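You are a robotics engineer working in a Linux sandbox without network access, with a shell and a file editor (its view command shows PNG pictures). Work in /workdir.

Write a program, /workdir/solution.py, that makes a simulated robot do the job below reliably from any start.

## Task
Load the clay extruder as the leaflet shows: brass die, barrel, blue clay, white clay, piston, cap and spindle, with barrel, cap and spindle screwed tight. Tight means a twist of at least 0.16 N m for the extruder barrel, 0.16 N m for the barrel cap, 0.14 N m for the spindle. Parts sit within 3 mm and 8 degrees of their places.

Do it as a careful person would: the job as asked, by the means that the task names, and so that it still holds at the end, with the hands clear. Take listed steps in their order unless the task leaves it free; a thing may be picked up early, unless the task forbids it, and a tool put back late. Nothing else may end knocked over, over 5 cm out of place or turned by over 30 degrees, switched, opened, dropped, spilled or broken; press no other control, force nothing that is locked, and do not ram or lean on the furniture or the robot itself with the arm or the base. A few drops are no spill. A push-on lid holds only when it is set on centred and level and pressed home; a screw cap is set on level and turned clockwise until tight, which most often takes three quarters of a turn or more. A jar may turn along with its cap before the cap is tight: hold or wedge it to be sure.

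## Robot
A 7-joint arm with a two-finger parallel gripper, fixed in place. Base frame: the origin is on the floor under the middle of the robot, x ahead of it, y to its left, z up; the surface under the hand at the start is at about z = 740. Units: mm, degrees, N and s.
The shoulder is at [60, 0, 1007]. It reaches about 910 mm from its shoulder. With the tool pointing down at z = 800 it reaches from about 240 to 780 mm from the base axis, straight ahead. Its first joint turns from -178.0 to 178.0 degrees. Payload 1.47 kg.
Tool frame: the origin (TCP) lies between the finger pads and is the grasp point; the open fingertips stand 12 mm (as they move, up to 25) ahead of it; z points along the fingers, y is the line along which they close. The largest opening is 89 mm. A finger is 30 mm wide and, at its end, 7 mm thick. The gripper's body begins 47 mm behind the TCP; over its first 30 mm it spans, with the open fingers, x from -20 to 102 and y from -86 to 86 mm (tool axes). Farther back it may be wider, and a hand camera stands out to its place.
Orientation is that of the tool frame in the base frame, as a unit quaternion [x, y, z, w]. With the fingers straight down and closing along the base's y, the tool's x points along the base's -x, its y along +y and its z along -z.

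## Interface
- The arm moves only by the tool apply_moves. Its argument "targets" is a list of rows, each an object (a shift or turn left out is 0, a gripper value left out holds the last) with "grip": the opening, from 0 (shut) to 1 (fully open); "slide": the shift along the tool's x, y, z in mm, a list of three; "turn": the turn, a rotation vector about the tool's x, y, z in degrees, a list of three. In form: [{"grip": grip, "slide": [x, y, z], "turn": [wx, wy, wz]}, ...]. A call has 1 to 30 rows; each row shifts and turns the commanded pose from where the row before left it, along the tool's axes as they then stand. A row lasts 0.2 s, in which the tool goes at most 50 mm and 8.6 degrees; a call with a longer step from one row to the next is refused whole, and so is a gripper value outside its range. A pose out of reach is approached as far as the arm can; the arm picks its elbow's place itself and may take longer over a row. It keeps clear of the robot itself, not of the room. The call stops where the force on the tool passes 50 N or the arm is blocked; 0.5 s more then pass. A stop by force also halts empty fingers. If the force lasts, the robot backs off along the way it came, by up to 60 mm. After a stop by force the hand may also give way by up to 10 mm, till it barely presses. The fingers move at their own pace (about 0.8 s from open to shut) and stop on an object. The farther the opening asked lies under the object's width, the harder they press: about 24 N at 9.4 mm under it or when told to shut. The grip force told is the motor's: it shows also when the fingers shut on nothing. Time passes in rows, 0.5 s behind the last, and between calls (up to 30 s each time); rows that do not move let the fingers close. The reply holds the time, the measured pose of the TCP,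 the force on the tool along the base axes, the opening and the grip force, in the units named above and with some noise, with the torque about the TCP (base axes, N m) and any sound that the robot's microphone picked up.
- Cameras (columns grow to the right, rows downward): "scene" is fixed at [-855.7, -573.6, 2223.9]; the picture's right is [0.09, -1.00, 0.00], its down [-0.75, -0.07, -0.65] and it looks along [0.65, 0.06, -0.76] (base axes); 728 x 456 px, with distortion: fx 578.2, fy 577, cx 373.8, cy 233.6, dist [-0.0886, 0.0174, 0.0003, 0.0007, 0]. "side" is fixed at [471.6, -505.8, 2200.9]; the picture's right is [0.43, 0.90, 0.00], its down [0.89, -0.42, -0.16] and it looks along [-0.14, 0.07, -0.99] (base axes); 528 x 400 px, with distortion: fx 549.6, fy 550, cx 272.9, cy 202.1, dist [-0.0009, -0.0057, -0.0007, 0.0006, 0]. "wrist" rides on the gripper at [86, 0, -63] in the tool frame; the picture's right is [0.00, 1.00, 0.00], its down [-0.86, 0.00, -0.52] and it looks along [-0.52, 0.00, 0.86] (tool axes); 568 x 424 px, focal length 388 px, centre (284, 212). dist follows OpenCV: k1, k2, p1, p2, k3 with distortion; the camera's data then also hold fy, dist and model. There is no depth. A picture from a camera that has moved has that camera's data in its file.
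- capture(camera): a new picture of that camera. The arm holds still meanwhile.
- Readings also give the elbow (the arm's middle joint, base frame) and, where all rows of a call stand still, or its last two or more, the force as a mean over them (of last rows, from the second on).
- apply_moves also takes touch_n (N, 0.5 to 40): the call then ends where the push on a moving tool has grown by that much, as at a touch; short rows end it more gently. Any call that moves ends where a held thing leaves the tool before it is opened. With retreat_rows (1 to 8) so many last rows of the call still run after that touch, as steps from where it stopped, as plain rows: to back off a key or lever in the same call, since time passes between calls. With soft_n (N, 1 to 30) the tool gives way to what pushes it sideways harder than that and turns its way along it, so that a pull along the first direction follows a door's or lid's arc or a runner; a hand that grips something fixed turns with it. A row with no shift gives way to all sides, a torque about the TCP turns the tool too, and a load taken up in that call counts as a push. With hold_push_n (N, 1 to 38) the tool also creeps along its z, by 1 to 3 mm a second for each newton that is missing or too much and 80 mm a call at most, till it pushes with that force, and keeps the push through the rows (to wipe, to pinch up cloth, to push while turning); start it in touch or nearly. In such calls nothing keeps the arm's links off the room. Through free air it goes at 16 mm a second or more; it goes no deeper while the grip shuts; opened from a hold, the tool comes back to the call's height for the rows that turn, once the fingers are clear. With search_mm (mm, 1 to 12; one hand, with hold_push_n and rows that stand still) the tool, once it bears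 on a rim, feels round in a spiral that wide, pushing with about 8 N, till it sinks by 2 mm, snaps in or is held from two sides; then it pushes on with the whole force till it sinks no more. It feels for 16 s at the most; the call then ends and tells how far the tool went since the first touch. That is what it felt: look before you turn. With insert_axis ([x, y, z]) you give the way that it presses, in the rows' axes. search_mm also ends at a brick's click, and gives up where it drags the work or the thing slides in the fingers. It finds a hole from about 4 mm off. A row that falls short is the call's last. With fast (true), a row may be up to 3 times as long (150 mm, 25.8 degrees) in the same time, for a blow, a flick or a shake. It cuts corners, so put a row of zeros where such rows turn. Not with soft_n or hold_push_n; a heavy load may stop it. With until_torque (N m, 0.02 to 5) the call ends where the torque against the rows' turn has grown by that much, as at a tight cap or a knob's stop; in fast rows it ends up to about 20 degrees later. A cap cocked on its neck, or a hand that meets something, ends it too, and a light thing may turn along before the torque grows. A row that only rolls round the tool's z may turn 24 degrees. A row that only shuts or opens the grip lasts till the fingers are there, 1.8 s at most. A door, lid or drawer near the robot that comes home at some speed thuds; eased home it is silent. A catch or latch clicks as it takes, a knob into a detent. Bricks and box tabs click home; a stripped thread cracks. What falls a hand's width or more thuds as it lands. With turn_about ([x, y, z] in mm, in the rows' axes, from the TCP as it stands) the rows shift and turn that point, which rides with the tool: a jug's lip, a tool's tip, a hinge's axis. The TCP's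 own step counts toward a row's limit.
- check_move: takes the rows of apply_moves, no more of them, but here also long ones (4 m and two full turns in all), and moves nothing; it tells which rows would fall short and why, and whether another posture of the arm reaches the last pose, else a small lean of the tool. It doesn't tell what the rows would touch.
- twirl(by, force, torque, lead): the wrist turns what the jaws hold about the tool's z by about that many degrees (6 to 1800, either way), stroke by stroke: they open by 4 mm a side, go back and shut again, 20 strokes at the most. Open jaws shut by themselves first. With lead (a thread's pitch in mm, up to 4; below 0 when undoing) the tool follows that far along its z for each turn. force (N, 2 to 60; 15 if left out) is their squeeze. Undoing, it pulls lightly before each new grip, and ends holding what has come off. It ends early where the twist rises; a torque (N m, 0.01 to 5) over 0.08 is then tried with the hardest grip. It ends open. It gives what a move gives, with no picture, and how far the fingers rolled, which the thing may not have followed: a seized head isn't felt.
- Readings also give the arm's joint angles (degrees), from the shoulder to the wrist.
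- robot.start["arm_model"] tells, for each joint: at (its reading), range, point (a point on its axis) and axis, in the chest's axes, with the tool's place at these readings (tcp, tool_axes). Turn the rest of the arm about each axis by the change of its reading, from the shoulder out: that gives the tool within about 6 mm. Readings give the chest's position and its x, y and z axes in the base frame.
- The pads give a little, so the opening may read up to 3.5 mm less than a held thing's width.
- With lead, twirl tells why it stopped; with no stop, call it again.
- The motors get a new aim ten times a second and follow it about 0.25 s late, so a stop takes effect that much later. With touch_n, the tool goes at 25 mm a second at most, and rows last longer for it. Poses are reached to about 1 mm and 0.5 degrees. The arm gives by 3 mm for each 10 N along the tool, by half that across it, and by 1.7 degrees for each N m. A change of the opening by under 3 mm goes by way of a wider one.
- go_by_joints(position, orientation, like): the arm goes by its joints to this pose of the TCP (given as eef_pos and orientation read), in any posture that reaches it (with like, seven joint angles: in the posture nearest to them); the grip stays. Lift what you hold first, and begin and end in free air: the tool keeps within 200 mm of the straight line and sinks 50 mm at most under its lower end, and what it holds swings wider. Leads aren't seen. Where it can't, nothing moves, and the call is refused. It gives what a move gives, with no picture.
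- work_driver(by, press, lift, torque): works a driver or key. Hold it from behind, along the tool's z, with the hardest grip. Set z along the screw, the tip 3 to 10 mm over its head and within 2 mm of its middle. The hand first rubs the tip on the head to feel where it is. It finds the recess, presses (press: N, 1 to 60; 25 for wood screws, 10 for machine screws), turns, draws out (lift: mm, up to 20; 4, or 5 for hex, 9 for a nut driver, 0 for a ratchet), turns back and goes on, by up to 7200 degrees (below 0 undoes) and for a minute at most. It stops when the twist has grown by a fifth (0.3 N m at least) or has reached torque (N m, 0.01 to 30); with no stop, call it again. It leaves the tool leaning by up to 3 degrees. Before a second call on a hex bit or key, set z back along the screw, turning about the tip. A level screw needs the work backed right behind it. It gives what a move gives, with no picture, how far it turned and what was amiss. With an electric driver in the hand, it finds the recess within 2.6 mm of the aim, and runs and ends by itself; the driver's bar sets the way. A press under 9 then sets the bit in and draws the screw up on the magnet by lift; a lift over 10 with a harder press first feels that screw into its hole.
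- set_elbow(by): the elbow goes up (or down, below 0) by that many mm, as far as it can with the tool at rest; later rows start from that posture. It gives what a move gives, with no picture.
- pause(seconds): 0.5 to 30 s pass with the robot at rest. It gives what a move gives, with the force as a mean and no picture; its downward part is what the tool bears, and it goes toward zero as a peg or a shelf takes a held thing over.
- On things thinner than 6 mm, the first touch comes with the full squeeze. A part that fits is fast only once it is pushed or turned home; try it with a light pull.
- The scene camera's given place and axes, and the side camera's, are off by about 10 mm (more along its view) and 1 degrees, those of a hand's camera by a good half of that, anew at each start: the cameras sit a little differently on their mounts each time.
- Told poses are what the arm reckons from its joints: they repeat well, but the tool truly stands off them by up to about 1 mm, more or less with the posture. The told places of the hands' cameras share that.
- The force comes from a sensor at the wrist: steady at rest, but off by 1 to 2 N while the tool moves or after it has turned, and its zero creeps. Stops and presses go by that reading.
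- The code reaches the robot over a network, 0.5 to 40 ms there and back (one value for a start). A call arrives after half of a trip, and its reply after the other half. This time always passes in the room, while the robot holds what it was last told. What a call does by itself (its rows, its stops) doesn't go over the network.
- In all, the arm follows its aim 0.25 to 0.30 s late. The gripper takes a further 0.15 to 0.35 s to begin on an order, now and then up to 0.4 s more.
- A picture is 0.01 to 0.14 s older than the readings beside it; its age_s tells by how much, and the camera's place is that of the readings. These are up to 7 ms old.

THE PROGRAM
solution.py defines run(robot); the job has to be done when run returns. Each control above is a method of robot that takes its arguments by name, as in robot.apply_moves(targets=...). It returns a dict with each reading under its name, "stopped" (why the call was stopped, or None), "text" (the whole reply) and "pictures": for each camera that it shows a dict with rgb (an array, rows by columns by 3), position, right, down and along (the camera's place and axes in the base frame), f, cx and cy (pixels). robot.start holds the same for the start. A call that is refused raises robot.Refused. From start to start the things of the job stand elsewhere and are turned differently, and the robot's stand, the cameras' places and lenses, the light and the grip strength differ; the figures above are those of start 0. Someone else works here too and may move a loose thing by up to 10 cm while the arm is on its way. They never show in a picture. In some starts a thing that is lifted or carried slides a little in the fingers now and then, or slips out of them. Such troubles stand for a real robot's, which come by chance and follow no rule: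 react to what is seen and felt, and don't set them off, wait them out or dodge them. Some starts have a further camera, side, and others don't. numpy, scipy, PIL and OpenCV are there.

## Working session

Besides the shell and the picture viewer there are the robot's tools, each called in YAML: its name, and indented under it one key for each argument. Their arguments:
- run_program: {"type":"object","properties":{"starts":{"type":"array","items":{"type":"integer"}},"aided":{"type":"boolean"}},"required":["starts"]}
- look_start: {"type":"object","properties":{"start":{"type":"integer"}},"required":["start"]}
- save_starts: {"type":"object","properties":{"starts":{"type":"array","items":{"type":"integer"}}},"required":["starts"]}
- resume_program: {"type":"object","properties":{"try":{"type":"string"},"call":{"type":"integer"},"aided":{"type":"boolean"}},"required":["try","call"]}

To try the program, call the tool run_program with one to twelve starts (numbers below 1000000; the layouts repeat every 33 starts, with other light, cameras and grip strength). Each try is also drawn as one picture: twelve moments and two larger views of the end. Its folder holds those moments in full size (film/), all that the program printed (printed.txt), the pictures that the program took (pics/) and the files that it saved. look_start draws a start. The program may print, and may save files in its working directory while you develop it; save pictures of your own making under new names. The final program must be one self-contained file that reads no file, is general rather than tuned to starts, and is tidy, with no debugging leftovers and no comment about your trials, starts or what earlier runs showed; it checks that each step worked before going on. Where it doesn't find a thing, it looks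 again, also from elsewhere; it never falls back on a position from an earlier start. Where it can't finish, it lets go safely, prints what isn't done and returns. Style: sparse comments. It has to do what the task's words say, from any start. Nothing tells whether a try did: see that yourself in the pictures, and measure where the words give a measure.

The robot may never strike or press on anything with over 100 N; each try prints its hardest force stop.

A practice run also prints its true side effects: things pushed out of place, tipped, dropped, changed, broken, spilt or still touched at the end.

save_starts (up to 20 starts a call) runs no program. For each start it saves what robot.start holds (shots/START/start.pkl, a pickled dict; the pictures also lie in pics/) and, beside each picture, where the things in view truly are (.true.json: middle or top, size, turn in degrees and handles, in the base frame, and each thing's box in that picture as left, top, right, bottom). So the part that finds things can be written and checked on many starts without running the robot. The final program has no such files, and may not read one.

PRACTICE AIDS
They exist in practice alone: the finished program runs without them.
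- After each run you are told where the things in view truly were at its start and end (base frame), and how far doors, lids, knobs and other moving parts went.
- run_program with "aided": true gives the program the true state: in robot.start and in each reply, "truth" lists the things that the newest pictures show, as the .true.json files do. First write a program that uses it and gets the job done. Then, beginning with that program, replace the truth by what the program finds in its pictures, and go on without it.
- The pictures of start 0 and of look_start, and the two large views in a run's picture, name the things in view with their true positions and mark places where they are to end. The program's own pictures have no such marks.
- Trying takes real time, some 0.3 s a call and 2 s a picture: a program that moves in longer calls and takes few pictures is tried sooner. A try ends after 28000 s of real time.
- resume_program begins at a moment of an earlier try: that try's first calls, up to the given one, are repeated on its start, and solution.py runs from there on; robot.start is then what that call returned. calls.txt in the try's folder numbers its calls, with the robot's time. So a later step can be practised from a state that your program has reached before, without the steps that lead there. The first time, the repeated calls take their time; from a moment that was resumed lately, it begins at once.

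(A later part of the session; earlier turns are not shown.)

```bash
cd /workdir && cat src/a_geom.py src/b_view.py
```

```text
"""Loads the clay extruder: die, barrel, blue clay, white clay, piston, cap, spindle."""
from contextlib import suppress
from dataclasses import dataclass
from heapq import merge
from itertools import chain, islice

import cv2
import numpy as np
from scipy.optimize import least_squares, minimize
from scipy.spatial.transform import Rotation as Rot

TABLE = 740.0
UP = np.array([0.0, 0.0, 1.0])
SIDE = np.array([0.0, 1.0, 0.0])
SHOULDER = np.array([60.0, 0.0, 1007.0])
CAMERA = np.array([86.0, 0.0, -63.0])
GAZE = np.array([-0.5164, 0.0, 0.8564])
FLIP = np.diag([1.0, -1.0, -1.0])
OPEN = 88.8

# The stand's boss: height of its top over the table, outer and inner radius.
BOSS_TOP, BOSS_RADII = 74.0, (18.5, 10.5)
# How far the spindle's red ring is from its tip.
RING = 21.9
# The holes of the die rack, in its frame.
HOLES = np.array([(x, 0, 0) for x in (-75, -25, 25, 75)])


def wrap(angle):
    return (angle + 180) % 360 - 180


def unit(v):
    return v / (np.linalg.norm(v, axis=-1, keepdims=True) + 1e-12)


def dot(a, b):
    return (a * b).sum(-1)


def square_to(v, axis):
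    return unit(v - dot(v, axis)[..., None] * axis)


def heading(angle):
    angle = np.radians(angle)
    return np.stack([np.cos(angle), np.sin(angle), np.zeros_like(angle)], -1)


def bearing(v):
    return np.degrees(np.arctan2(v[1], v[0]))


def azimuth(p):
    return bearing(p[:2] - SHOULDER[:2])


def level(p, z):
    return np.array([p[0], p[1], z], float)


def attitude(yaw, tilt=0.0, lean=0.0):
    """Tool axes: x towards yaw, the fingers swung from straight down towards x by tilt."""
    return Rot.from_euler('ZXY', [yaw, lean, -tilt], degrees=True).as_matrix() @ FLIP


def angles(R):
    yaw, lean, tilt = Rot.from_matrix(R @ FLIP).as_euler('ZXY', degrees=True)
    return np.array([yaw, -tilt, lean])


def circle(centre, radius, n=72):
    return centre + radius * heading(np.arange(n) * 360 / n)


class View:
    """A wrist picture. The shared array `mount` corrects the camera's told place and axes."""

    def __init__(self, picture, mount, gap=OPEN):
        self.mount, self.gap, self.fields = mount, gap, {}
        self.focal = picture['f']
        self.middle = np.array([picture['cx'], picture['cy']])
        u, _, vt = np.linalg.svd(np.column_stack([picture[k] for k in ('right', 'down', 'along')]))
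        self.told_axes, self.told_place = u @ vt, np.array(picture['position'], float)
        self.image = cv2.GaussianBlur(picture['rgb'].astype(np.float32), (0, 0), 0.7)
        self.size = np.array(self.image.shape[1::-1])
        self.update()

    def update(self):
        self.axes = self.told_axes @ Rot.from_rotvec(self.mount[3:], degrees=True).as_matrix()
        self.place = self.told_place + self.told_axes @ self.mount[:3]

    def pixel(self, points):
        q = (points - self.place) @ self.axes
        return q[..., :2] / np.maximum(q[..., 2:], 1.0) * self.focal + self.middle

    def point(self, uv, z):
        rays = np.concatenate([(uv - self.middle) / self.focal, np.ones(uv.shape[:-1] + (1,))], -1) @ self.axes.T
        return self.place + rays * ((z - self.place[2]) / rays[..., 2:])

    def sample(self, uv, image=None):
        image = self.image if image is None else image
        flat = uv.astype(np.float32).reshape(-1, uv.shape[-2], 2)
        out = [cv2.remap(image, flat[i:i + 30000], None, cv2.INTER_LINEAR, borderMode=cv2.BORDER_REPLICATE)
               for i in range(0, len(flat), 30000)]
        return np.concatenate(out).reshape(uv.shape[:-1] + image.shape[2:])

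    def shows(self, uv):
        """Whether pixels are in the picture and clear of the fingers."""
        u, v = uv[..., 0], uv[..., 1]
        fingers = (v > 260) & (np.abs(u - self.middle[0]) > 1.45 * self.gap)
        return (u > 1) & (v > 1) & (u < self.size[0] - 2) & (v < self.size[1] - 2) & ~fingers

    def match(self, points, tangents, shifts, blur):
        """For each shift of a curve, how much of it lies on edges of its direction, and how much is in view.

        Points without a tangent ask for texture of any direction.
        """
        if blur not in self.fields:
            self.fields[blur] = edge_field(self.image, blur)
        middle = points + shifts.mean(0)
        tx, ty = unit(self.pixel(middle + 0.5 * tangents) - self.pixel(middle)).T
        uv = self.pixel(points + shifts[:, None])
        field, seen = self.sample(uv, self.fields[blur]), self.shows(uv)
        wanted = np.column_stack([ty * ty - tx * tx, -2 * tx * ty, 0.6 * ~tangents.any(1)])
        return (dot(field, wanted) * seen).sum(1), seen.sum(1)


def edge_field(image, blur=0):
    """Edge direction as a doubled angle, of length near 1 on clear edges of either polarity, and texture."""
    gx = cv2.Sobel(image, cv2.CV_32F, 1, 0) / 8
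    gy = cv2.Sobel(image, cv2.CV_32F, 0, 1) / 8
    energy, noise = dot(gx, gx) + dot(gy, gy), 4 + (0.03 * image.mean(-1)) ** 2
    shading = cv2.erode(cv2.blur(energy, (3, 3)), np.ones((7, 7), np.uint8))
    scale = (cv2.dilate(energy, np.ones((5, 5), np.uint8)) + 3 * shading if blur else energy) + noise
    field = np.dstack([(dot(gx, gx) - dot(gy, gy)) / scale, 2 * dot(gx, gy) / scale, energy / (energy + 3 * noise)])
    return cv2.GaussianBlur(field, (0, 0), blur) * max(1, blur) ** 0.75 if blur else field


def tones(image):
    """Log lightness, redness and yellowness."""
    r, g, b = np.moveaxis(np.log(image + 8), -1, 0)
    return np.stack([(r + g + b) / 3, r + b - 2 * g, (r + g) / 2 - b], -1)


class Grid:
    """A level raster on which pictures are laid flat at a chosen height."""

    def __init__(self, centre, half, pitch=1.5, yaw=0.0):
        self.pitch = pitch
        x, y = np.meshgrid(*[np.arange(-h, h + pitch / 2, pitch) for h in np.broadcast_to(half, 2)])
        self.xy = (centre + x[..., None] * heading(yaw) + y[..., None] * heading(yaw + 90))[..., :2]

    def lay(self, view, z):
        uv = view.pixel(np.dstack([self.xy, np.full(self.xy.shape[:2], z)]))
        return view.sample(uv), view.shows(uv)

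    def polar(self, radius):
        n = int(radius / self.pitch + 3)
        y, x = np.mgrid[-n:n + 1, -n:n + 1] * self.pitch
        return np.hypot(x, y), np.arctan2(y, x)

    def mean(self, image, inner, outer):
        r, _ = self.polar(outer)
        kernel = ((r >= inner) & (r <= outer)).astype(np.float32)
        return cv2.filter2D(image.astype(np.float32), -1, kernel / kernel.sum(), borderType=cv2.BORDER_CONSTANT)

    def rings(self, image, radii):
        r, phi = self.polar(max(radii))
        kernel = sum(np.exp(-0.5 * ((r - q) / (0.8 * self.pitch)) ** 2) / q for q in radii)
        kernel /= kernel.sum()
        field = edge_field(image)
        return (cv2.filter2D(field[..., 0], -1, kernel * np.cos(2 * phi))
                + cv2.filter2D(field[..., 1], -1, kernel * np.sin(2 * phi)))

    def peaks(self, score, count):
        tops = np.flatnonzero(score >= cv2.dilate(score, np.ones((int(14 / self.pitch) * 2 + 1,) * 2, np.uint8)))
        tops = tops[np.argsort(-score.flat[tops])[:count]]
        return [(self.xy.reshape(-1, 2)[i], float(score.flat[i])) for i in tops]


def spot_boss(view, around=None, reach=400):
    """The best place for a steel ring on a red plate, and its score."""
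    z = TABLE + BOSS_TOP
    grid = Grid(view.point(view.middle, z) if around is None else around, reach + 35, 1.0 if reach < 100 else 1.5)
    image, seen = grid.lay(view, z)
    red = tones(grid.lay(view, z - 14)[0])[..., 1]
    red = np.clip((red - np.median(tones(view.image)[..., 1])) / 0.3, 0, 1)
    plate = np.clip(grid.mean(red, 21, 29) / 0.6, 0, 1)
    steel = np.clip(1.6 - 1.6 * grid.mean(red, 0, 10), 0, 1)
    xy, score = grid.peaks(grid.rings(image, BOSS_RADII) * plate * steel * (grid.mean(seen, 0, 30) > 0.98), 1)[0]
    return level(xy, z), score


def section(radius, lobe, count):
    """Points and tangents round a circle with six lobes of that depth."""
    phi = np.linspace(0, 2 * np.pi, count, endpoint=False)
    out, r = heading(np.degrees(phi)), (radius + lobe * np.cos(6 * phi))[:, None]
    return r * out, unit(r * np.cross(UP, out) - 6 * lobe * np.sin(6 * phi)[:, None] * out)


class Shape:
    """Stacked cylinders (from, to, radius, depth of six lobes) with further circles (height, radius) on them.

    The lowest cylinder may be threaded up to some height, or widen by a share `taper` per mm.
    """

    def __init__(self, tubes, marks=(), bevel=0.0, thread=0, taper=0.0):
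        self.tubes = [(*tube, 0)[:4] for tube in tubes]
        self.bevel, self.taper, self.length = bevel, taper, tubes[-1][1]
        self.rings = [(h, r - bevel, lobe) for low, high, r, lobe in self.tubes for h in (low + bevel, high - bevel)]
        self.rings += [(*mark, 0) for mark in marks]
        circles = [(h, *section(r, lobe, int(2.5 * r + 12 * lobe) + 4)) for h, r, lobe in self.rings]
        self.points = np.vstack([points + h * UP for h, points, _ in circles])
        self.tangents = np.vstack([tangents for _, _, tangents in circles])
        self.walls = [section(r, lobe, 240) for _, _, r, lobe in self.tubes]
        self.thread = np.arange(1, thread, 0.7)[:, None] * UP

    def outline(self, foot, axis, eye, tips=None):
        """Points and tangents of the edges that can be seen from eye. A lobe points along tips, by default level."""
        tips = square_to(np.cross(axis, UP) + [1e-6, 0, 0] if tips is None else tips, axis)
        frame = np.array([tips, np.cross(axis, tips), axis])
        eye, lines = frame @ (eye - foot), []
        for (low, high, _, _), (points, tangents) in zip(self.tubes, self.walls):
            facing = np.cross(eye - points, tangents)[:, 2] > 0
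            heights = np.arange(low + 1 + self.bevel, high - self.bevel, 2.0)[:, None] * UP
            lines += [heights + point for point in ((points + np.roll(points, 1, 0)) / 2)[facing != np.roll(facing, 1)]]
        points = np.vstack([self.points] + lines)
        tangents = np.vstack([self.tangents, np.tile(UP, (len(points) - len(self.points), 1))])
        x, y, h = np.moveaxis(points[:, None] + unit(eye - points)[:, None] * np.geomspace(1, 120, 24)[:, None], -1, 0)
        r, wave, skin = np.hypot(x, y), np.cos(6 * np.arctan2(y, x)), self.bevel + 0.1
        hidden = np.any([(h > low + skin) & (h < high - skin) & (r < radius + lobe * wave - skin)
                         for low, high, radius, lobe in self.tubes], (0, 2))
        stem = self.tubes[0][1]
        points[:, :2] *= 1 + self.taper * (points[:, 2:] - stem / 2) * (points[:, 2:] < stem)
        texture = self.thread if np.linalg.norm(eye - self.length / 2 * UP) > 135 else self.thread[:0]
        return foot + np.vstack([points[~hidden], texture]) @ frame, np.vstack([tangents[~hidden], 0 * texture]) @ frame

    def score(self, views, foot, axis, shifts=np.zeros((1, 3)), blur=0.7, tips=None):
        hits, seen, least = 0, 0, 0
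        for view in views:
            points, tangents = self.outline(foot, axis, view.place, tips)
            hit, count = view.match(points, tangents, shifts, blur)
            hits, seen, least = hits + hit, seen + count, max(least, 0.8 * len(points))
        return hits / np.maximum(seen, least)

    def locate(self, views, start, axis, reach, directions=np.eye(3)[:2]):
        """For a plumb axis, the best place for the foot within reach along the directions, and the score there."""
        pixel = min(np.linalg.norm(view.place - start) / view.focal for view in views)
        fits = []
        for turn in range(0, 60, 10) if self.tubes[-1][3] else [0]:
            foot = start
            for blur, half, step in ((1.2, reach, 1.2), (0.7, 2 * pixel, 0.5), (0.7, 0.5 * pixel, 0.15)):
                shifts = lattice(half, step * pixel, len(directions)) @ directions
                scores = self.score(views, foot, axis, shifts, blur, heading(turn))
                foot = foot + shifts[scores.argmax()]
            fits.append((foot, float(scores.max())))
        return max(fits, key=lambda fit: fit[1])


def lattice(half, step, dimensions=2):
    count = int(np.ceil(half / step))
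    return np.stack(np.meshgrid(*[np.arange(-count, count + 1) * step] * dimensions), -1).reshape(-1, dimensions)


BOSS = Shape([(-0.5, 0, BOSS_RADII[0])], [(0, BOSS_RADII[1])])


def calibrate(views, mount, boss):
    """Fits the camera's mount and the boss's place to where each view shows the boss."""
    sights = []
    for view in views:
        centre, score = spot_boss(view, boss, 25)
        if score > 0.5:
            centre, _ = BOSS.locate([view], centre, UP, 2)
            sights.append((view, view.pixel(centre)))

    def errors(x):
        mount[:] = x[:6]
        out = [x[:3] / 7, x[3:6] / 0.6]
        for view, uv in sights:
            view.update()
            out.append(view.pixel(level(x[6:], boss[2])) - uv)
        return np.concatenate(out)

    x = least_squares(errors, np.append(mount, boss[:2]), loss='soft_l1', f_scale=2).x
    errors(x)
    for view in views:
        view.update()
    return level(x[6:], boss[2]), len(sights)
```

```bash
cd /workdir && cat src/c_find.py src/d_arm.py
```

```text
class Frame:
    """A place on the table with a heading."""

    def __init__(self, origin, yaw):
        self.origin, self.yaw = level(origin, TABLE), yaw
        self.axes = np.column_stack([heading(yaw), heading(yaw + 90), UP])

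    def world(self, local):
        return self.origin + np.asarray(local, float) @ self.axes.T

    def local(self, points):
        return (points - self.origin) @ self.axes


def fit_wires(views, wires, spacing, origin, yaws, shifts, blur):
    """The frame, among those yaws and shifts, in which the polylines lie best on edges."""
    points, tangents = [], []
    for wire in wires:
        for a, b in zip(np.array(wire[:-1], float), np.array(wire[1:], float)):
            count = int(np.ceil(np.linalg.norm(b - a) / spacing))
            points += [a + (b - a) * (i + 0.5) / count for i in range(count)]
            tangents += [unit(b - a)] * count
    best = (-1.0, None)
    for yaw in yaws:
        frame = Frame(origin, yaw)
        moves = shifts @ frame.axes.T[:2]
        hits, seen = np.sum([v.match(frame.world(points), tangents @ frame.axes.T, moves, blur) for v in views], 0)
        scores = hits / (seen + len(points))
        if scores.max() > best[0]:
            best = (float(scores.max()), Frame(origin + moves[scores.argmax()], yaw))
    return best


def span(middle, half, step):
    return middle + lattice(half, step, 1)[:, 0]


def along_x(offsets):
    return np.column_stack([offsets, np.zeros(len(offsets))])


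def find_stand(views, boss):
    """The stand's frame: origin under the boss, x towards its foot plate."""
    wires = [[(31, -32, 8), (31, -59, 8), (84, -59, 8), (84, 59, 8), (31, 59, 8), (31, 32, 8)],
             [(0, -31.5, 60), (45.5, -31.5, 60), (45.5, 31.5, 60), (0, 31.5, 60)]]
    return fit_wires(views, wires, 4, boss, np.arange(0, 360, 1.5), np.zeros((1, 2)), 2.0)[1]


def find_table(views, stand):
    """The table's frame, on its near edge with x towards the wall, and its depth."""
    edge = [[(0, -450, 0), (0, 450, 0)]]
    _, near = fit_wires(views, edge, 15, stand.origin, span(stand.yaw, 8, 0.5), along_x(np.arange(-330, -90, 2)), 2.0)
    _, far = fit_wires(views, edge, 8, stand.origin, [near.yaw], along_x(np.arange(230, 480, 2)), 2.0)
    return near, float(near.local(far.origin)[0])


def find_easel(views, table, depth):
    """The frame of the leaflet's easel, on its lower edge with x towards its back."""
    board = [[(0, -210, 3), (0, 210, 3), (152, 210, 264), (152, -210, 264), (0, -210, 3)]]
    shifts = np.array([(x, y) for x in np.arange(-190, 120, 8) for y in np.arange(-560, 561, 8)])
    start = table.world([depth - 220, 0, 0])
    _, frame = fit_wires(views, board, 40, start, span(table.yaw, 30, 3), shifts, 4.0)
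    score, frame = fit_wires(views, board, 10, frame.origin, span(frame.yaw, 3, 0.5), lattice(10, 2), 2.0)
    return frame if score > 0.2 else None


def find_rack(views, die):
    """The frame of the rack in one of whose four holes the die sits."""
    top = [[(-105, -26, 36), (105, -26, 36), (105, 26, 36), (-105, 26, 36), (-105, -26, 36)]]
    return fit_wires(views, top, 5, die, np.arange(0, 180, 1.5), HOLES[:, :2], 2.0)[1]


@dataclass(eq=False)
class Part:
    """A part to be loaded. Heights on it run along its axis from its foot, the end that goes in first."""
    name: str
    shape: Shape
    width: float       # between the fingers
    hold: float        # the fingers reach down to this height on it
    waist: float       # the height by which it is found and taken when it lies
    face: tuple        # height and radius of the disc that shows its colour
    tone: tuple        # that colour, relative to the table's
    spread: tuple
    mouth: float       # height over the table of the rim that it enters
    entry: float       # how far it goes in without turning
    seat: float        # height over the table of its foot when loaded
    rests: list        # slope of its axis and height of its foot when it is loose, the usual way first
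    pitch: float = 0
    torque: float = 0
    flank: tuple = None  # colour and spread of its side, where they differ
    foot: np.ndarray = None
    axis: np.ndarray = None
    clarity: float = 1   # how well the pictures fitted that pose

    def point(self, height):
        return self.foot + height * self.axis

    def lies(self):
        return abs(self.axis[2]) < 0.7

    def slope(self):
        return np.degrees(np.arcsin(self.axis[2]))

    def likeness(self, tone, shaded=False, lying=False):
        wanted, spread = self.tone, np.multiply(self.spread, (2.5, 1.2, 1.2) if shaded else 1)
        if lying and self.flank:
            wanted, spread = self.flank
        return 1 / (1 + (((tone - wanted) / spread) ** 2).sum(-1) / 5) ** 2


def make_parts():
    """The parts in the leaflet's order."""
    die = Shape([(0, 14, 9.3), (13.8, 24, 17.9)], bevel=0.6, taper=0.016)
    barrel = Shape([(0, 26, 25.2), (26, 104.4, 20.8)], [(103.5, 17.3)], 0.2)
    slug = Shape([(0, 27, 15.7)], bevel=0.6)
    piston = Shape([(0, 22, 16)], [(5.2, 16), (16.8, 16)], 0.65)
    cap = Shape([(0, 21.4, 26), (21.4, 29.4, 11.3)], [(23.6, 24.2), (29.4, 6.5), (0, 21)], 0.1)
    spindle = Shape([(0, 69.5, 4.7), (69.5, 88.1, 22.4, 3.15)], [(RING - 1.7, 5.1), (RING + 1.7, 5.1)], 0.35, 60)
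    return [
        Part('brass die', die, 36, 15.7, 19, (23.6, 17.5), (-0.1, -0.55, 0.75), (0.5, 0.25, 0.3), 74, 14, 60,
             [(90, 22), (90, 0), (-90, 24), (35, 6.5), (0, 18), (-90, 60), (35, 42.5)]),
        Part('barrel', barrel, 41, 68, 62, (104, 17.3), (-0.7, 0.06, -0.12), (0.45, 0.12, 0.18), 74, 5, 60,
             [(90, 0), (-3, 26.5), (-90, 104.4), (24, 23), (32, 21.4)], 3, 0.25, ((0.22, 0.08, -0.2), (0.35, 0.06, 0.08))),
        Part('blue clay', slug, 31, 10, 14, (26.4, 15.1), (-0.3, 0.12, -0.66), (0.45, 0.15, 0.18), 165, 81, 84,
             [(90, 0), (0, 15.7)]),
        Part('white clay', slug, 31, 10, 14, (26.4, 15.1), (0.28, 0.05, -0.15), (0.22, 0.1, 0.1), 165, 54, 111,
             [(90, 0), (0, 15.7)]),
        Part('piston', piston, 32, 10, 11, (21.4, 15.4), (0, -0.53, 0.75), (0.4, 0.22, 0.25), 165, 27, 138,
             [(90, 0), (0, 16)]),
        Part('cap', cap, 52, 4, 13, (21.4, 26), (-0.75, 0.07, -0.3), (0.4, 0.12, 0.2), 165, 5, 151,
             [(90, 0), (-90, 29.4), (0, 26)], 3, 0.25),
        Part('spindle', spindle, 51, 68, 78, (78, 22.8), (-0.5, 0.8, 0.3), (0.5, 0.28, 0.22), 181, 4, 161,
             [(0, 23), (15, 4.6), (-90, 88.1)], 4, 0.22),
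    ]


def colour_map(part, views, grid, bare, z, *look):
    """How well discs at height z have the part's colour in the better of the views."""
    layers = [np.full(grid.xy.shape[:2], -1.0)]
    for view in views:
        table, seen = grid.lay(view, TABLE)
        if (seen & bare).sum() * grid.pitch ** 2 > 3000:
            table[~(seen & bare)] = np.median(table[seen & bare], 0)
            table = cv2.medianBlur(table.astype(np.uint8), int(110 / grid.pitch) * 2 + 1).astype(np.float32)
            image, seen = grid.lay(view, z)
            layers.append(np.where(seen, grid.mean(part.likeness(tones(image) - tones(table), *look), 0, 12), -1))
    layers = np.sort(layers, axis=0)[::-1]
    return np.take_along_axis(layers, (layers >= 0).sum(0)[None] // 3, 0)[0]


def pierced(views, centre):
    """From 0 to 1, how clearly a level face shows a dark hole in its middle."""
    def lightness(view, radius):
        return np.log(view.sample(view.pixel(circle(centre, radius, 16))).sum(-1) + 24)

    contrast = np.median([np.median(lightness(view, 9)) - lightness(view, 1.5).mean() for view in views])
    return float(np.clip(contrast / 0.3 - 0.3, 0, 1))


def nearest_views(views, point, count=4):
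    views = [v for v in views if v.shows(v.pixel(circle(point, 15, 6))).all()]
    return sorted(views, key=lambda v: np.linalg.norm(v.place - point))[:count]


def fit_lying(part, views, waist, yaws, slope, reach=10):
    """The best pose at that slope of a part whose waist is near that point."""
    def pose(yaw):
        axis = np.cos(np.radians(slope)) * heading(yaw) + np.sin(np.radians(slope)) * UP
        return waist - part.waist * axis, axis

    for reach, blur, step in ((reach, 2.0, 2.5), (2.4, 0.7, 0.8), (0.6, 0.7, 0.3)):
        shifts = np.pad(lattice(reach, step), ((0, 0), (0, 1)))
        best, yaw = max(((part.shape.score(views, *pose(a), shifts, blur), a) for a in yaws), key=lambda t: t[0].max())
        waist, yaws = waist + shifts[best.argmax()], span(yaw, 3 * step / 1.25, step / 1.25)
    return *pose(yaw), float(best.max())


def spot(part, views, grid, bare, free, slope, rest):
    """Places for a part that rests in one way, as (score, foot, axis)."""
    lying, sine = abs(slope) < 60, np.sin(np.radians(slope))
    low, _, radius, _ = max(part.shape.tubes, key=lambda tube: tube[2])
    height, radius = (part.waist, 0) if lying else part.face if slope > 0 else (low, radius)
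    z = TABLE + rest + height * sine
    colour = colour_map(part, views, grid, bare, z + 8 * lying, (slope, rest) != part.rests[0], lying)
    promise = colour * (free & (colour > 0.1))
    if not lying and promise.any():
        rim = circle(level((0, 0), z), radius, 20)
        shifts = np.pad(grid.xy[promise > 0], ((0, 0), (0, 1)))
        hits, seen = np.sum([v.match(rim, unit(np.cross(UP, rim)), shifts, 2.0) for v in views], 0)
        promise[promise > 0] = np.minimum(promise[promise > 0], 0.5) * hits / (seen + len(rim))
    found = []
    for xy, value in grid.peaks(promise, 6 if lying else 4):
        near = nearest_views(views, level(xy, z))
        if value <= 0 or not near:
            continue
        if lying:
            foot, axis, edges = fit_lying(part, near, level(xy, z), np.arange(0, 360, 8), slope, 30 if part.name == 'barrel' else 10)
        else:
            axis, (foot, edges) = sine * UP, part.shape.locate(near, level(xy, TABLE + rest), sine * UP, 6)
        if not lying and part.name in ('brass die', 'piston', 'white clay'):
            hole = pierced(near, foot + (part.face[0] * axis if slope > 0 else 0))
            edges *= hole if part.name == 'brass die' else 1 - hole
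        there = np.linalg.norm(grid.xy - (foot + height * axis)[:2], axis=-1).argmin()
        found.append((edges * min(1.0, colour.flat[there] / 0.5) * free.flat[there], foot, axis))
    return found

SHORT = 'the arm falls short'


class Trouble(Exception):
    """A step did not go as planned."""


def sweep(p0, e0, p1, e1, step=45.0, swing=False):
    """Poses from one place and set of angles to another, straight or swinging round the shoulder."""
    turn = wrap(azimuth(p1) - azimuth(p0))
    r0, r1 = (np.linalg.norm((p - SHOULDER)[:2]) for p in (p0, p1))
    length = np.linalg.norm([np.radians(turn) * max(r0, r1), r1 - r0, p1[2] - p0[2]] if swing else p1 - p0)
    count = max(1, int(np.ceil(max(length / step, np.abs(e1 - e0).sum() / 8.0))))
    poses = []
    for t in np.arange(1, count + 1) / count:
        p = p0 + t * (p1 - p0)
        if swing:
            p = level(SHOULDER + (r0 + t * (r1 - r0)) * heading(azimuth(p0) + t * turn), p[2])
        poses.append((p, attitude(*(e0 + t * (e1 - e0)))))
    return poses


def unwound(p, R):
    """The angles of R, with the yaw counted so that the last joint stays in its range."""
    e = angles(R)
    e[0] = azimuth(p) + wrap(e[0] - azimuth(p))
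    return e


class Arm:
    def __init__(self, robot):
        self.robot = robot
        self.read(robot.start)

    def read(self, reply, aim=None):
        """Takes the readings. Rows count from the commanded pose, which is estimated from the aim and the readings."""
        self.reply = reply
        self.p = np.array(reply['eef_pos'], float)
        self.R = Rot.from_quat(reply['orientation']).as_matrix()
        self.gap = reply['finger_gap']
        self.aim = self.p, self.R
        if aim and not reply['stopped'] and np.linalg.norm(self.p - aim[0]) < 3:
            lag = Rot.from_matrix(self.R @ aim[1].T).as_rotvec()
            self.aim = aim[0] + 0.3 * (self.p - aim[0]), Rot.from_rotvec(0.3 * lag).as_matrix() @ aim[1]
        dbg_reply(self, reply)  #D
        return reply['stopped']

    def angles(self):
        e = angles(self.R)
        near = azimuth(self.p) - self.reply['joint angles'][6]
        e[0] = near + wrap(e[0] - near)
        return e

    def follow(self, poses, opening=None, **options):
        """Goes through the poses; returns why the arm stopped, or None."""
        for i in range(0, len(poses), 30):
            rows, (p, R) = [], self.aim
            for q, S in poses[i:i + 30]:
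                turn = Rot.from_matrix(R.T @ S).as_rotvec(degrees=True)
                rows.append({'slide': (R.T @ (q - p)).tolist(), 'turn': turn.tolist()})
                if opening is not None:
                    rows[-1]['grip'] = min(opening / OPEN, 1.0)
                p, R = q, S
            stopped = self.read(self.robot.apply_moves(targets=rows, **options), (p, R))
            if stopped:
                return stopped
            if np.linalg.norm(self.p - p) > (4 if 'out of reach' in self.reply['text'] else 12) or np.trace(self.R.T @ R) < 2.99:
                return SHORT
        return None

    def shift(self, p, R=None, step=45.0, **options):
        """A straight move with at most a small turn."""
        e0 = self.angles()
        e1 = e0 if R is None else e0 + wrap(angles(R) - e0)
        return self.follow(sweep(self.p, e0, np.asarray(p, float), e1, step), **options)

    def settle(self, p, R):
        for _ in range(2):
            if np.linalg.norm((self.p - p)[:2]) > 0.7:
                self.shift(p, R)

    def carry(self, poses, opening=None):
        """Follows a long way, keeping the elbow on top."""
        for chunk in np.array_split(np.arange(len(poses)), len(poses) // 8 + 1):
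            stopped = self.follow([poses[i] for i in chunk], opening) or self.raise_elbow()
            if stopped:
                return stopped
        return None

    def raise_elbow(self, slack=0.13):
        if abs(np.sin(np.radians(self.reply['joint angles'][1:3])).prod()) > slack:
            return self.read(self.robot.set_elbow(by=150), self.aim)
        return None

    def twisted(self):
        return abs(self.reply['joint angles'][2])

    def untwist(self):
        """Draws the hand in by the joints, so that the first joint points the way of the arm."""
        direction = float(azimuth(self.p))
        p, quat = level(SHOULDER + 370 * heading(direction), self.p[2]), Rot.from_matrix(attitude(direction)).as_quat()
        self.raise_elbow(0.05)
        with suppress(self.robot.Refused):
            self.read(self.robot.go_by_joints(position=p.tolist(), orientation=quat.tolist(),
                                              like=[direction, -20, 0, 114, 0, 86, 0]))

    def grip(self, opening):
        self.read(self.robot.apply_moves(targets=[{'grip': min(opening / OPEN, 1.0)}]), self.aim)

    def picture(self):
        reply = self.robot.capture(camera='wrist')
        dbg_picture(self, reply)  #D
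        return reply['pictures']['wrist']
```

```bash
cd /workdir && cat src/e_room.py dev/dbg.py dev/t31.py dev/pk.py
```

```text
def fingertip(gap):
    """How far the fingertips stand ahead of the TCP."""
    return float(np.interp(gap, [0, 18, 36, 44, 53, 71, OPEN], [24.6, 25.5, 24.6, 23.7, 22.4, 18.4, 12.3]))


def hand_points(gap):
    """Points on the fingers, the gripper's body, the camera and the wrist, in the tool frame."""
    def block(xs, ys, zs):
        return np.stack(np.meshgrid(xs, ys, zs), -1).reshape(-1, 3)

    blocks = []
    for back, thick in ((0, 7), (10, 9), (22, 12), (36, 15), (46, 27), (56, 40)):
        ys = np.outer([-1, 1], gap / 2 + np.array([0, thick] if back < 30 else [thick])).ravel()
        blocks.append(block(np.linspace(-15, 15, 5 if back < 30 else 3), ys, [fingertip(gap) - back]))
    blocks.append(block([-25, 0, 25], np.linspace(-46, 46, 5), [-46, -62]))
    blocks.append(block([-14, 14], np.array([-1, 1]) * (gap / 3 + 59), [-47, -62, -77]))
    blocks.append(block([45, 75, 103], np.linspace(-48, 48, 5), [-46, -75, -105]))
    blocks.append(block([-57], [-20, 0, 20], [-74, -98, -122]))
    blocks.append(block([-14, 14], [-72, 72], [-98, -122, -150]))
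    blocks += [circle(np.array([0, 0, z]), 50, 14) for z in (-74, -98, -122, -150)]
    blocks += [circle(np.array([0, 0, z]), 52, 10) for z in (-185, -220, -255, -290)]
    return np.vstack(blocks)


def posture(p, R):
    """For many poses with the elbow up: spare reach, joints 6 and 7, and points along the forearm."""
    z = R[..., 2]
    flange = p - 247 * z
    forearm = unit(flange - SHOULDER - 300 * UP)
    for _ in range(6):
        offset = square_to(forearm, z)
        wrist = flange - 76 * offset
        distance = np.linalg.norm(wrist - SHOULDER, axis=-1, keepdims=True)
        out = (wrist - SHOULDER) / distance
        up = square_to(UP, out)
        along = np.minimum((297.7 ** 2 - 351.2 ** 2 + distance ** 2) / (2 * distance), 297)
        elbow = SHOULDER + along * out + np.sqrt(np.maximum(297.7 ** 2 - along ** 2, 0)) * up
        link = unit(wrist - elbow)
        forearm = 0.975 * link - 0.221 * square_to(up, link)
    sixth = np.degrees(np.arccos(np.clip(dot(forearm, z), -1, 1)))
    seventh = np.degrees(np.arctan2(dot(np.cross(offset, R[..., 0]), z), dot(offset, R[..., 0])))
    spare = np.minimum(643 - distance[..., 0], distance[..., 0] - 230)
    return spare, sixth, seventh, np.stack([wrist - k * forearm for k in (-20, 40, 100, 170)], -2)


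def outside(*excesses):
    """Distance from a body, given how far a point exceeds each of its bounds."""
    return np.sqrt(sum(np.maximum(e, 0) ** 2 for e in excesses)) + np.minimum(np.maximum.reduce(excesses), 0)


def box_gap(points, frame, low, high):
    q = frame.local(points)
    return outside(*np.moveaxis(np.maximum(low - q, q - high), -1, 0))


def tube_gap(points, foot, axis, low, high, radius):
    q = points - foot
    h = q @ axis
    return outside(np.maximum(low - h, h - high), np.sqrt(np.abs(np.einsum('...i,...i', q, q) - h * h)) - radius)


class Room:
    """What the arm has to keep clear of."""

    def __init__(self, stand, table, depth, parts):
        self.stand, self.table, self.depth, self.parts = stand, table, depth, parts
        self.easel = self.rack = None
        self.other_dies = []

    def gaps(self, points, skip=()):
        """The distance of the points from each obstacle, the table first."""
        gaps = [points[..., 2] - TABLE, self.depth - 8 - self.table.local(points)[..., 0],
                box_gap(points, self.stand, (31, -59, 0), (84, 59, 8)),
                box_gap(points, self.stand, (0, -32, 0), (46, 32, 60)),
                tube_gap(points, self.stand.origin, UP, 44, 60, 32),
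                tube_gap(points, self.stand.origin, UP, 60, BOSS_TOP, 19)]
        if self.easel:
            x, y, z = np.moveaxis(self.easel.local(points), -1, 0)
            gaps.append(outside(np.maximum(0.503 * z - 0.864 * x, x - 195), np.abs(y) - 210, z - 265) - 5)
        if self.rack and self.rack not in skip:
            gaps.append(box_gap(points, self.rack, (-105, -26, 0), (105, 26, 36)))
            gaps += [tube_gap(points, die, UP, 36, 46, 18) for die in self.other_dies]
        for part in self.parts:
            if part.foot is not None and part not in skip:
                gaps.append(np.min([tube_gap(points, part.foot, part.axis, low, high, r + lobe)
                                    for low, high, r, lobe in part.shape.tubes], 0))
        return np.array(gaps)

    def hides(self, point, eye):
        line = point + np.arange(25, np.linalg.norm(eye - point), 12)[:, None] * unit(eye - point)
        return self.gaps(line)[1:].min() < 10

    def judge(self, poses, tool_points, skip=()):
        """For each pose: its least gap to each obstacle, how far it is from the arm's limits, and joint 7."""
        p, R = (np.array(x) for x in zip(*poses))
        spare, sixth, seventh, forearm = posture(p, R)
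        points = p[:, None] + np.einsum('nij,kj->nki', R, tool_points)
        gaps = np.minimum(self.gaps(points, skip).min(-1), self.gaps(forearm, skip).min(-1) - 55)
        ease = np.min([spare, 2 * (sixth - 15), 2 * (155 - sixth), 2 * (165 - np.abs(seventh))], 0)
        return gaps.T, ease, seventh

    def route(self, arm, p, R, tool_points, skip=()):
        """The shortest way to a pose, by way of two raised points, that keeps clear of everything, or None."""
        e0, e1 = arm.angles(), unwound(p, R)
        hang = max(-(tool_points @ S[2]).min() for S in (arm.R, R))
        lowest = max(TABLE + 125 + hang, min(arm.p[2], p[2]))
        ways = []
        for rise in (0, 40, 80, 130, 180, 240, 300):
            for radius in (900, 660, 560, 470, 400):
                a, b = (level(SHOULDER + min(radius, np.linalg.norm((q - SHOULDER)[:2])) * heading(azimuth(q)),
                              max(q[2], lowest + rise)) for q in (arm.p, p))
                length = np.linalg.norm(a - arm.p) + np.linalg.norm(b - p)
                ways += [(length + abs(turn), a, b, e1 + [turn, 0, 0]) for turn in (0, 360, -360)]
        ends, end_ease, _ = self.judge([(arm.p, arm.R), (p, R)], tool_points, skip)
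        best = (-np.inf, None)
        for _, a, b, e in sorted(ways, key=lambda way: way[0]):
            if abs(e[0] - e0[0]) > 420:
                continue
            legs = [(arm.p, e0, a, e0, False), (a, e0, b, e, True), (b, e, p, e, False)]
            legs = [leg for leg in legs if leg[4] or np.linalg.norm(leg[2] - leg[0]) > 0.5]
            fine = [pose for *leg, swing in legs for pose in sweep(*leg, 20, swing)]
            gaps, ease, seventh = self.judge(fine, tool_points, skip)
            if ease.min() < min(0, end_ease.min()) - 2 or np.abs(np.diff(seventh, prepend=seventh[0])).max() > 60:
                continue
            margin = (gaps - np.minimum(35, ends.min(0) - 2)).min()
            if margin > best[0] and gaps.min() > min(3, ends.min() - 2):
                best = (margin, [pose for *leg, swing in legs for pose in sweep(*leg, 45, swing)])
            if best[0] >= 0:
                break
        return best[1]

    def best(self, options, tool_points, skip=()):
        """Yields those of the options (cost, poses to be passed, ...) that are in reach and clear, cheapest first."""
        options, rated = sorted(options, key=lambda option: option[0]), []
        while options or rated:
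            if rated and (not options or rated[0][0] < options[0][0] + 1):
                yield rated.pop(0)
                continue
            batch, options = options[:36], options[36:]
            gaps, ease, _ = self.judge([pose for option in batch for pose in option[1]], tool_points, skip)
            gaps, ease = gaps.reshape(len(batch), -1, gaps.shape[-1]).min(1), ease.reshape(len(batch), -1).min(1)
            risk = 3 * np.exp(-np.maximum(gaps, 0) / 6).sum(1) + 2 * np.exp(-np.maximum(ease, 0) / 20)
            rated += [(cost + risk[i], *rest) for i, (cost, *rest) in enumerate(batch) if gaps[i].min() > 0.5 and ease[i] > 0]
            rated.sort(key=lambda option: option[0])

import pickle, time
np.set_printoptions(suppress=True, precision=1, linewidth=250)
DBG = {'truth': {}, 'n': 0, 'pics': [], 'calls': 0}
TNAME = {'barrel': 'extruder barrel', 'blue clay': 'blue clay slug', 'white clay': 'white clay slug', 'cap': 'barrel cap'}
LEN = {'brass die': 24, 'barrel': 105, 'blue clay': 27, 'white clay': 27, 'piston': 22, 'cap': 30, 'spindle': 88}
def log(*a):
    with open('log.txt', 'a') as f: f.write(' '.join(map(str, a)).replace('array', '').replace('np.float64', '') + '\n')
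def dbg_reply(arm, rep):
    DBG['calls'] += 1
    extra = [k for k in rep if 'short' in k or 'reach' in k or 'sound' in k or 'heard' in k or 'went' in k]
    log('   . #%d t%.0f' % (DBG['calls'] - 1, rep['clock']), arm.p, angles(arm.R), 'F', np.array(rep['ft_force']), 'gap', arm.gap, 'j', np.round(rep['joint angles']).astype(int), ('STOP ' + rep['stopped'][:110]) if rep['stopped'] else '', {k: rep[k] for k in extra} or '', 'OUTOFREACH' if 'out of reach' in rep['text'] else '')
    for t in rep.get('truth', []): DBG['truth'][t['name']] = t
def dbg_picture(arm, rep):
    DBG['calls'] += 1
    for t in rep.get('truth', []): DBG['truth'][t['name']] = t
    DBG['n'] += 1
    log('   . #%d picture %d' % (DBG['calls'] - 1, DBG['n']))
    pic = dict(rep['pictures']['wrist']); pic['rgb'] = cv2.imencode('.png', pic['rgb'])[1]
    with open('pics.pkl', 'ab') as f: pickle.dump(dict(n=DBG['n'], pic=pic, truth=rep.get('truth'), p=arm.p, R=arm.R, gap=arm.gap, mount=DBG['job'].mount.copy(), boss=DBG['job'].boss, hold=DBG['job'].hold and (DBG['job'].hold.part.name, DBG['job'].hold.tilt, DBG['job'].hold.height, DBG['job'].hold.point)), f)
def dbg_truth(part):
    return DBG['truth'].get(TNAME.get(part.name, part.name))
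def dbg_part(part):
    t = dbg_truth(part)
    if t: log('  TRUE', part.name, t['centre'], 'tilt', t['tilt'], 'yaw', t['yaw'], 'err', part.point(LEN[part.name] / 2) - t['centre'], '%.1f' % wrap(bearing(part.axis) + 90 - t['yaw']) if abs(part.axis[2]) < .5 else '')
def dbg_hold(job):
    if not DBG['truth']: return
    rep = job.robot.capture(camera='wrist'); DBG['calls'] += 1
    for t in rep.get('truth', []): DBG['truth'][t['name']] = t
    h = job.hold; t = dbg_truth(h.part); c = job.arm.p + job.arm.R @ (h.foot + h.axis * LEN[h.part.name] / 2)
    log('  HOLD', h.part.name, t['centre'], 'tilt', t['tilt'], 'mine %.1f' % np.degrees(np.arccos(np.clip((job.arm.R @ h.axis)[2], -1, 1))), 'err(tool)', job.arm.R.T @ (c - t['centre']), 'off axis', (np.array(t['centre']) - job.boss)[:2])
def dbg_room(job):
    r = job.room; L = DBG['truth'].get('leaflet')
    log('room', r.stand.yaw, r.table.yaw, r.table.local(job.boss), r.depth, 'easel', r.easel and (r.table.local(r.easel.origin), r.easel.yaw), (r.easel.world([96.5, 0, 0]) - L['centre'])[:2] if L and r.easel else '', 'rack', r.rack and (r.rack.origin, r.rack.yaw), DBG['truth'].get('die rack', {}).get('centre'))
_init = Job.__init__
def _new(self, robot):
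    DBG['job'] = self; _init(self, robot)
Job.__init__ = _new
# regression data for the in-hand spindle estimator
exec(open('/workdir/dev/h.py').read())
import re
sp=make_parts()[-1]
def cases():
    f='/workdir/dev/spin.pkl'
    if os.path.exists(f): return pickle.load(open(f,'rb'))
    out=[]
    for d in sum([dirs(r) for r in ('023','024','026','027','028')],[]):
        P=pk.load(os.path.basename(d)); txt=open(d+'/log.txt').read(); k=0
        for m in re.finditer(r'picture (\d+)\n(see_offset spindle|see_swing)',txt):
            r=P[int(m[1])]; t=[t for t in r['truth'] if t['name']=='spindle']; first=m[2]!='see_swing'; k=0 if first else k+1
            if t and k<5: out.append(dict(r,run=os.path.basename(d),first=first,truth=t[0]))
    pickle.dump(out,open(f,'wb')); return out
C=cases()
def true_axis(r,h):
    # tilt is measured from the vertical; the axis lies in the tool's x-z plane
    th=np.arange(-110,20,0.25); A=np.array([r['R']@Hold(sp,t,0,(0,0,0)).axis for t in th]); tl=np.degrees(np.arccos(np.clip(A[:,2],-1,1)))
    i=np.argmin(np.abs(tl-r['truth']['tilt'])+0.02*np.abs(th-h.tilt)); return th[i]
if sys.argv[0].endswith('t31.py'):
  print(len(C),'gaps',sorted(round(r['gap'],1) for r in C if r['first']))
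  res=[]
  for r in C:
    hold=Hold(sp,*r['hold'][1:]); view=View(r['pic'],r['mount'],np.inf); p,R=r['p'],r['R']
    hs=np.arange(-25, 52, 0.2); line = hold.foot + hs[:, None, None] * hold.axis + np.arange(-2.5, 3)[:, None] * SIDE
    uv = view.pixel(p + line @ R.T); c=view.sample(uv); row=[]
    for red in (tones(c)[...,1], c[...,0]-c[...,1:].max(-1), (c[...,0]-c[...,1:].max(-1))/(c[...,0]+60)):
        x=np.convolve(np.median(red,1)*view.shows(uv).all(1), np.repeat([-0.5, 0, 1, 0, -0.5], [15, 3, 15, 3, 15]), 'valid')
        i=x.argmax(); y=x.copy(); y[max(0,i-25):i+25]=-9; row+=[hs[25+i],y.max()/x[i]]
    res.append(row)
    if max(row[1::2])>0.6 or np.ptp(row[::2])>2: print(r['run'],r['n'],np.array(row))
  print(np.array(res).max(0),np.median(res,0))
import pickle, cv2, numpy as np
def load(d):
    out=[]
    with open(f'/workdir/runs/{d}/pics.pkl','rb') as f:
        while True:
            try: r=pickle.load(f)
            except EOFError: break
            r['pic']['rgb']=cv2.imdecode(r['pic']['rgb'],1); out.append(r)
    return {r['n']:r for r in out}
def sheet(ims,cols=3,scale=1.0,name='/workdir/pics/v.png'):
    ims=[cv2.resize(np.clip(i,0,255).astype(np.uint8),None,fx=scale,fy=scale,interpolation=cv2.INTER_AREA if scale<1 else cv2.INTER_CUBIC) for i in ims]
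    h=max(i.shape[0] for i in ims); w=max(i.shape[1] for i in ims)
    rows=(len(ims)+cols-1)//cols; S=np.zeros((rows*h,cols*w,3),np.uint8)
    for k,i in enumerate(ims): S[k//cols*h:k//cols*h+i.shape[0],k%cols*w:k%cols*w+i.shape[1]]=i
    cv2.imwrite(name,S[...,::-1])
if __name__=='__main__':
    import sys
    cols,scale=int(sys.argv[1]),float(sys.argv[2]); ims=[]
    for a in sys.argv[3:]:
        d,ns=a.split(':'); P=load(d)
        ims+=[P[int(n)]['pic']['rgb'] for n in ns.split(',')]
    sheet(ims,cols,scale)
```

```bash
cd /workdir && python3 dev/pk.py 3 0.9 028_start23:62,63,64,65,66,77,78,80,81 && grep -n -v '^   \.' runs/028_start23/log.txt | sed -n '/spindle/,$p' | tail -90 | cut -c1-190 | head -70
```

```text
958:see_swing 0.20 [-3.2 -0.  -1.3] turn 0.2
959:  HOLD spindle [493.0, 257.0, 964.0] tilt 17 mine 0.4 err(tool) [-18.8   1.4  13.2] off axis [ 16.8 -13.9]
960:peck [-1.5 -1.5  0. ] [-2.3 -1.   0. ] depth -2.4 
965:see_swing 0.20 [-3.8  0.1 -1.3] turn 0.2
966:  HOLD spindle [491.0, 259.0, 964.0] tilt 17 mine 0.4 err(tool) [-19.4   0.9  13.2] off axis [ 14.8 -11.9]
967:peck [-3.6  1.2  0. ] [-4.1  1.3  0. ] depth -2.5 
972:see_swing 0.20 [-4.   0.1 -1.2] turn 0.2
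973:  HOLD spindle [497.0, 259.0, 964.0] tilt 17 mine 0.3 err(tool) [-19.4   0.8  14.2] off axis [ 20.8 -11.9]
974:peck [2.2 1.4 0. ] [2.  1.8 0. ] depth -1.5 
979:see_swing 0.23 [-5.5 -0.2  1.4] turn -2.5
980:  HOLD spindle [499.0, 255.0, 963.0] tilt 17 mine 2.8 err(tool) [-19.9   0.6  15.5] off axis [ 22.8 -15.9]
981:peck [ 4.  -2.2  0. ] [ 3.9 -2.2  0. ] depth -0.7 
986:see_swing 0.20 [-3.9  0.3 -1. ] turn 0.3
987:  HOLD spindle [494.0, 256.0, 964.0] tilt 17 mine 0.5 err(tool) [-19.2   1.5  13.9] off axis [ 17.8 -14.9]
988:peck [-1.3 -1.7  0. ] [-1.1 -2.3  0. ] depth -1.7 
993:see_swing 0.21 [-3.7  0.2 -1.1] turn 0.3
994:  HOLD spindle [491.0, 261.0, 965.0] tilt 17 mine 0.1 err(tool) [-19.1   1.5  14.2] off axis [14.8 -9.9]
995:peck [-3.8  2.9  0. ] [-4.2  3.2  0. ] depth -2.6 
1000:see_swing 0.20 [-3.6  0.1 -1.1] turn 0.2
1001:  HOLD spindle [492.0, 261.0, 965.0] tilt 17 mine 0.1 err(tool) [-18.6   0.5  13.7] off axis [15.8 -9.9]
1002:peck [-2.6  3.5  0. ] [-2.5  3.3  0. ] depth -2.7 
1007:see_swing 0.18 [  8.1  -0.  -18.8] turn 7.7
1008:  HOLD spindle [495.0, 261.0, 965.0] tilt 17 mine 7.5 err(tool) [-10.6   1.   -0.9] off axis [18.8 -9.9]
1009:peck [0. 3. 0.] [-0.1  3.1  0. ] depth -2.6 slid
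1011:TROUBLE spindle it does not go in
1019:put down spindle [679.4 120.7 758.8] [-0.8 -0.6 -0. ]
1041:find spindle [(0.19, 75, ([650.8, 102.2, 756. ])), (0.13, 90, ([647.9,  97.8, 763. ])), (0.08, 180, ([624.4,  83.1, 784.1])), (0.01, 180, ([601.2,  40. , 784.1]))]
1042:  TRUE spindle [653.0, 102.0, 757.0] tilt 73 yaw -142.0 err [-2.2  0.2 -1. ] 82.0
1045:plan spindle 10.4 [30. -0.  0.] theta -75 67
1047:confirm spindle 0.19 [-4.3 -0.9  0. ]
1048:  TRUE spindle [653.0, 102.0, 757.0] tilt 73 yaw -142.0 err [-2.2  0.2 -1. ] 82.0
1059:find spindle [(0.26, 75, ([651.7, 100.8, 756. ])), (0.2, 90, ([656.2, 106.4, 763. ])), (0.19, 75, ([692.3, 361.3, 756. ])), (0.16, 180, ([537. , 294.6, 784.1]))]
1060:  TRUE spindle [653.0, 102.0, 757.0] tilt 73 yaw -142.0 err [-1.3 -1.1 -1. ] 88.0
1074:find spindle [(0.19, 75, ([651.8, 100.4, 756. ])), (0.13, 90, ([648.6,  98.4, 763. ])), (0.08, 180, ([625.3,  82.1, 784.1])), (0.0, 180, ([627.4, 124.6, 784.1]))]
1075:  TRUE spindle [653.0, 102.0, 757.0] tilt 73 yaw -142.0 err [-1.1 -1.6 -1. ] 86.0
1078:plan spindle 10.4 [34. -0.  0.] theta -75 67
1080:confirm spindle 0.19 [0.5 2.  0. ]
1081:  TRUE spindle [653.0, 102.0, 757.0] tilt 73 yaw -142.0 err [-1.1 -1.6 -1. ] 86.0
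1092:find spindle [(0.26, 75, ([651.9, 101.5, 756. ])), (0.2, 90, ([654.7, 106.6, 763. ])), (0.18, 75, ([692.9, 361.4, 756. ])), (0.15, 180, ([530. , 295.4, 784.1]))]
1093:  TRUE spindle [653.0, 102.0, 757.0] tilt 73 yaw -142.0 err [-1.  -0.5 -1. ] 88.0
1106:find spindle [(0.19, 75, ([652.6,  99.3, 756. ])), (0.13, 90, ([661.3,  98.2, 763. ])), (0.08, 180, ([623.5,  80.3, 784.1])), (0.01, 180, ([604. ,  56.7, 784.1]))]
1107:  TRUE spindle [653.0, 102.0, 757.0] tilt 73 yaw -142.0 err [-0.4 -2.7 -1. ] 86.0
1110:plan spindle 10.4 [34. -0.  0.] theta -75 67
1112:confirm spindle 0.18 [-4.  -0.5  0. ]
1113:  TRUE spindle [653.0, 102.0, 757.0] tilt 73 yaw -142.0 err [-0.4 -2.7 -1. ] 86.0
1124:find spindle [(0.27, 75, ([652.2, 100.8, 756. ])), (0.2, 90, ([656.7, 105.7, 763. ])), (0.16, 180, ([529.9, 295.1, 784.1])), (0.14, 90, ([537.3, 272.4, 763. ]))]
1125:  TRUE spindle [653.0, 102.0, 757.0] tilt 73 yaw -142.0 err [-0.8 -1.2 -1. ] 88.0
1138:find spindle [(0.2, 75, ([651.8, 100.1, 756. ])), (0.13, 90, ([650. ,  96.5, 763. ])), (0.08, 180, ([623.9,  81.5, 784.1])), (0.02, 180, ([660. ,  97.1, 784.1]))]
1139:  TRUE spindle [653.0, 102.0, 757.0] tilt 73 yaw -142.0 err [-1.2 -1.8 -1. ] 85.4
1142:plan spindle 10.4 [33. -0.  0.] theta -75 67
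1144:confirm spindle 0.18 [-2.2 -0.8  0. ]
1145:  TRUE spindle [653.0, 102.0, 757.0] tilt 73 yaw -142.0 err [-1.2 -1.8 -1. ] 85.4
1156:find spindle [(0.27, 75, ([652.1, 100.3, 756. ])), (0.2, 90, ([655. , 105.2, 763. ])), (0.18, 75, ([692.8, 360.7, 756. ])), (0.15, 90, ([523.8, 301.8, 763. ]))]
1157:  TRUE spindle [653.0, 102.0, 757.0] tilt 73 yaw -142.0 err [-0.8 -1.7 -1. ] 88.0
1170:find spindle [(0.19, 75, ([651.7, 100.2, 756. ])), (0.14, 90, ([647.6,  98.5, 763. ])), (0.13, 90, ([659.5, 101.4, 763. ])), (0.08, 180, ([623.7,  81.8, 784.1]))]
1171:  TRUE spindle [653.0, 102.0, 757.0] tilt 73 yaw -142.0 err [-1.3 -1.8 -1. ] 86.0
1172:TROUBLE spindle it does not stay where it was seen
1186:find spindle [(0.27, 75, ([651.6, 101. , 756. ])), (0.19, 75, ([692.2, 361.2, 756. ])), (0.19, 90, ([655.9, 105.4, 763. ])), (0.16, 180, ([530.3, 296.2, 784.1]))]
1187:  TRUE spindle [653.0, 102.0, 757.0] tilt 73 yaw -142.0 err [-1.4 -0.9 -1. ] 88.6
1201:find spindle [(0.2, 75, ([651.5, 100.3, 756. ])), (0.13, 90, ([648.6,  97. , 763. ])), (0.08, 180, ([623.5,  81. , 784.1])), (0.0, 180, ([585.9,  68.2, 784.1]))]
1202:  TRUE spindle [653.0, 102.0, 757.0] tilt 73 yaw -142.0 err [-1.4 -1.7 -1. ] 85.4
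1205:plan spindle 10.4 [33. -0.  0.] theta -75 67
1207:confirm spindle 0.16 [2.7 2.9 0. ]
1208:  TRUE spindle [653.0, 102.0, 757.0] tilt 73 yaw -142.0 err [-1.4 -1.7 -1. ] 85.4
1219:find spindle [(0.26, 75, ([652.2, 101.7, 756. ])), (0.19, 90, ([516.8, 294.8, 763. ])), (0.19, 90, ([657.3, 105.7, 763. ])), (0.16, 75, ([523.2, 302.9, 756. ]))]
1220:  TRUE spindle [653.0, 102.0, 757.0] tilt 73 yaw -142.0 err [-0.7 -0.3 -1. ] 88.0
1234:find spindle [(0.2, 75, ([652. ,  99.8, 756. ])), (0.14, 90, ([647.7,  98.5, 763. ])), (0.08, 180, ([623.2,  80.2, 784.1])), (0.03, 180, ([652. ,  66. , 784.1]))]
1235:  TRUE spindle [653.0, 102.0, 757.0] tilt 73 yaw -142.0 err [-1.  -2.1 -1. ] 85.4
1238:plan spindle 10.4 [33. -0.  0.] theta -75 67
1240:confirm spindle 0.19 [-0.1  2.4  0. ]
```

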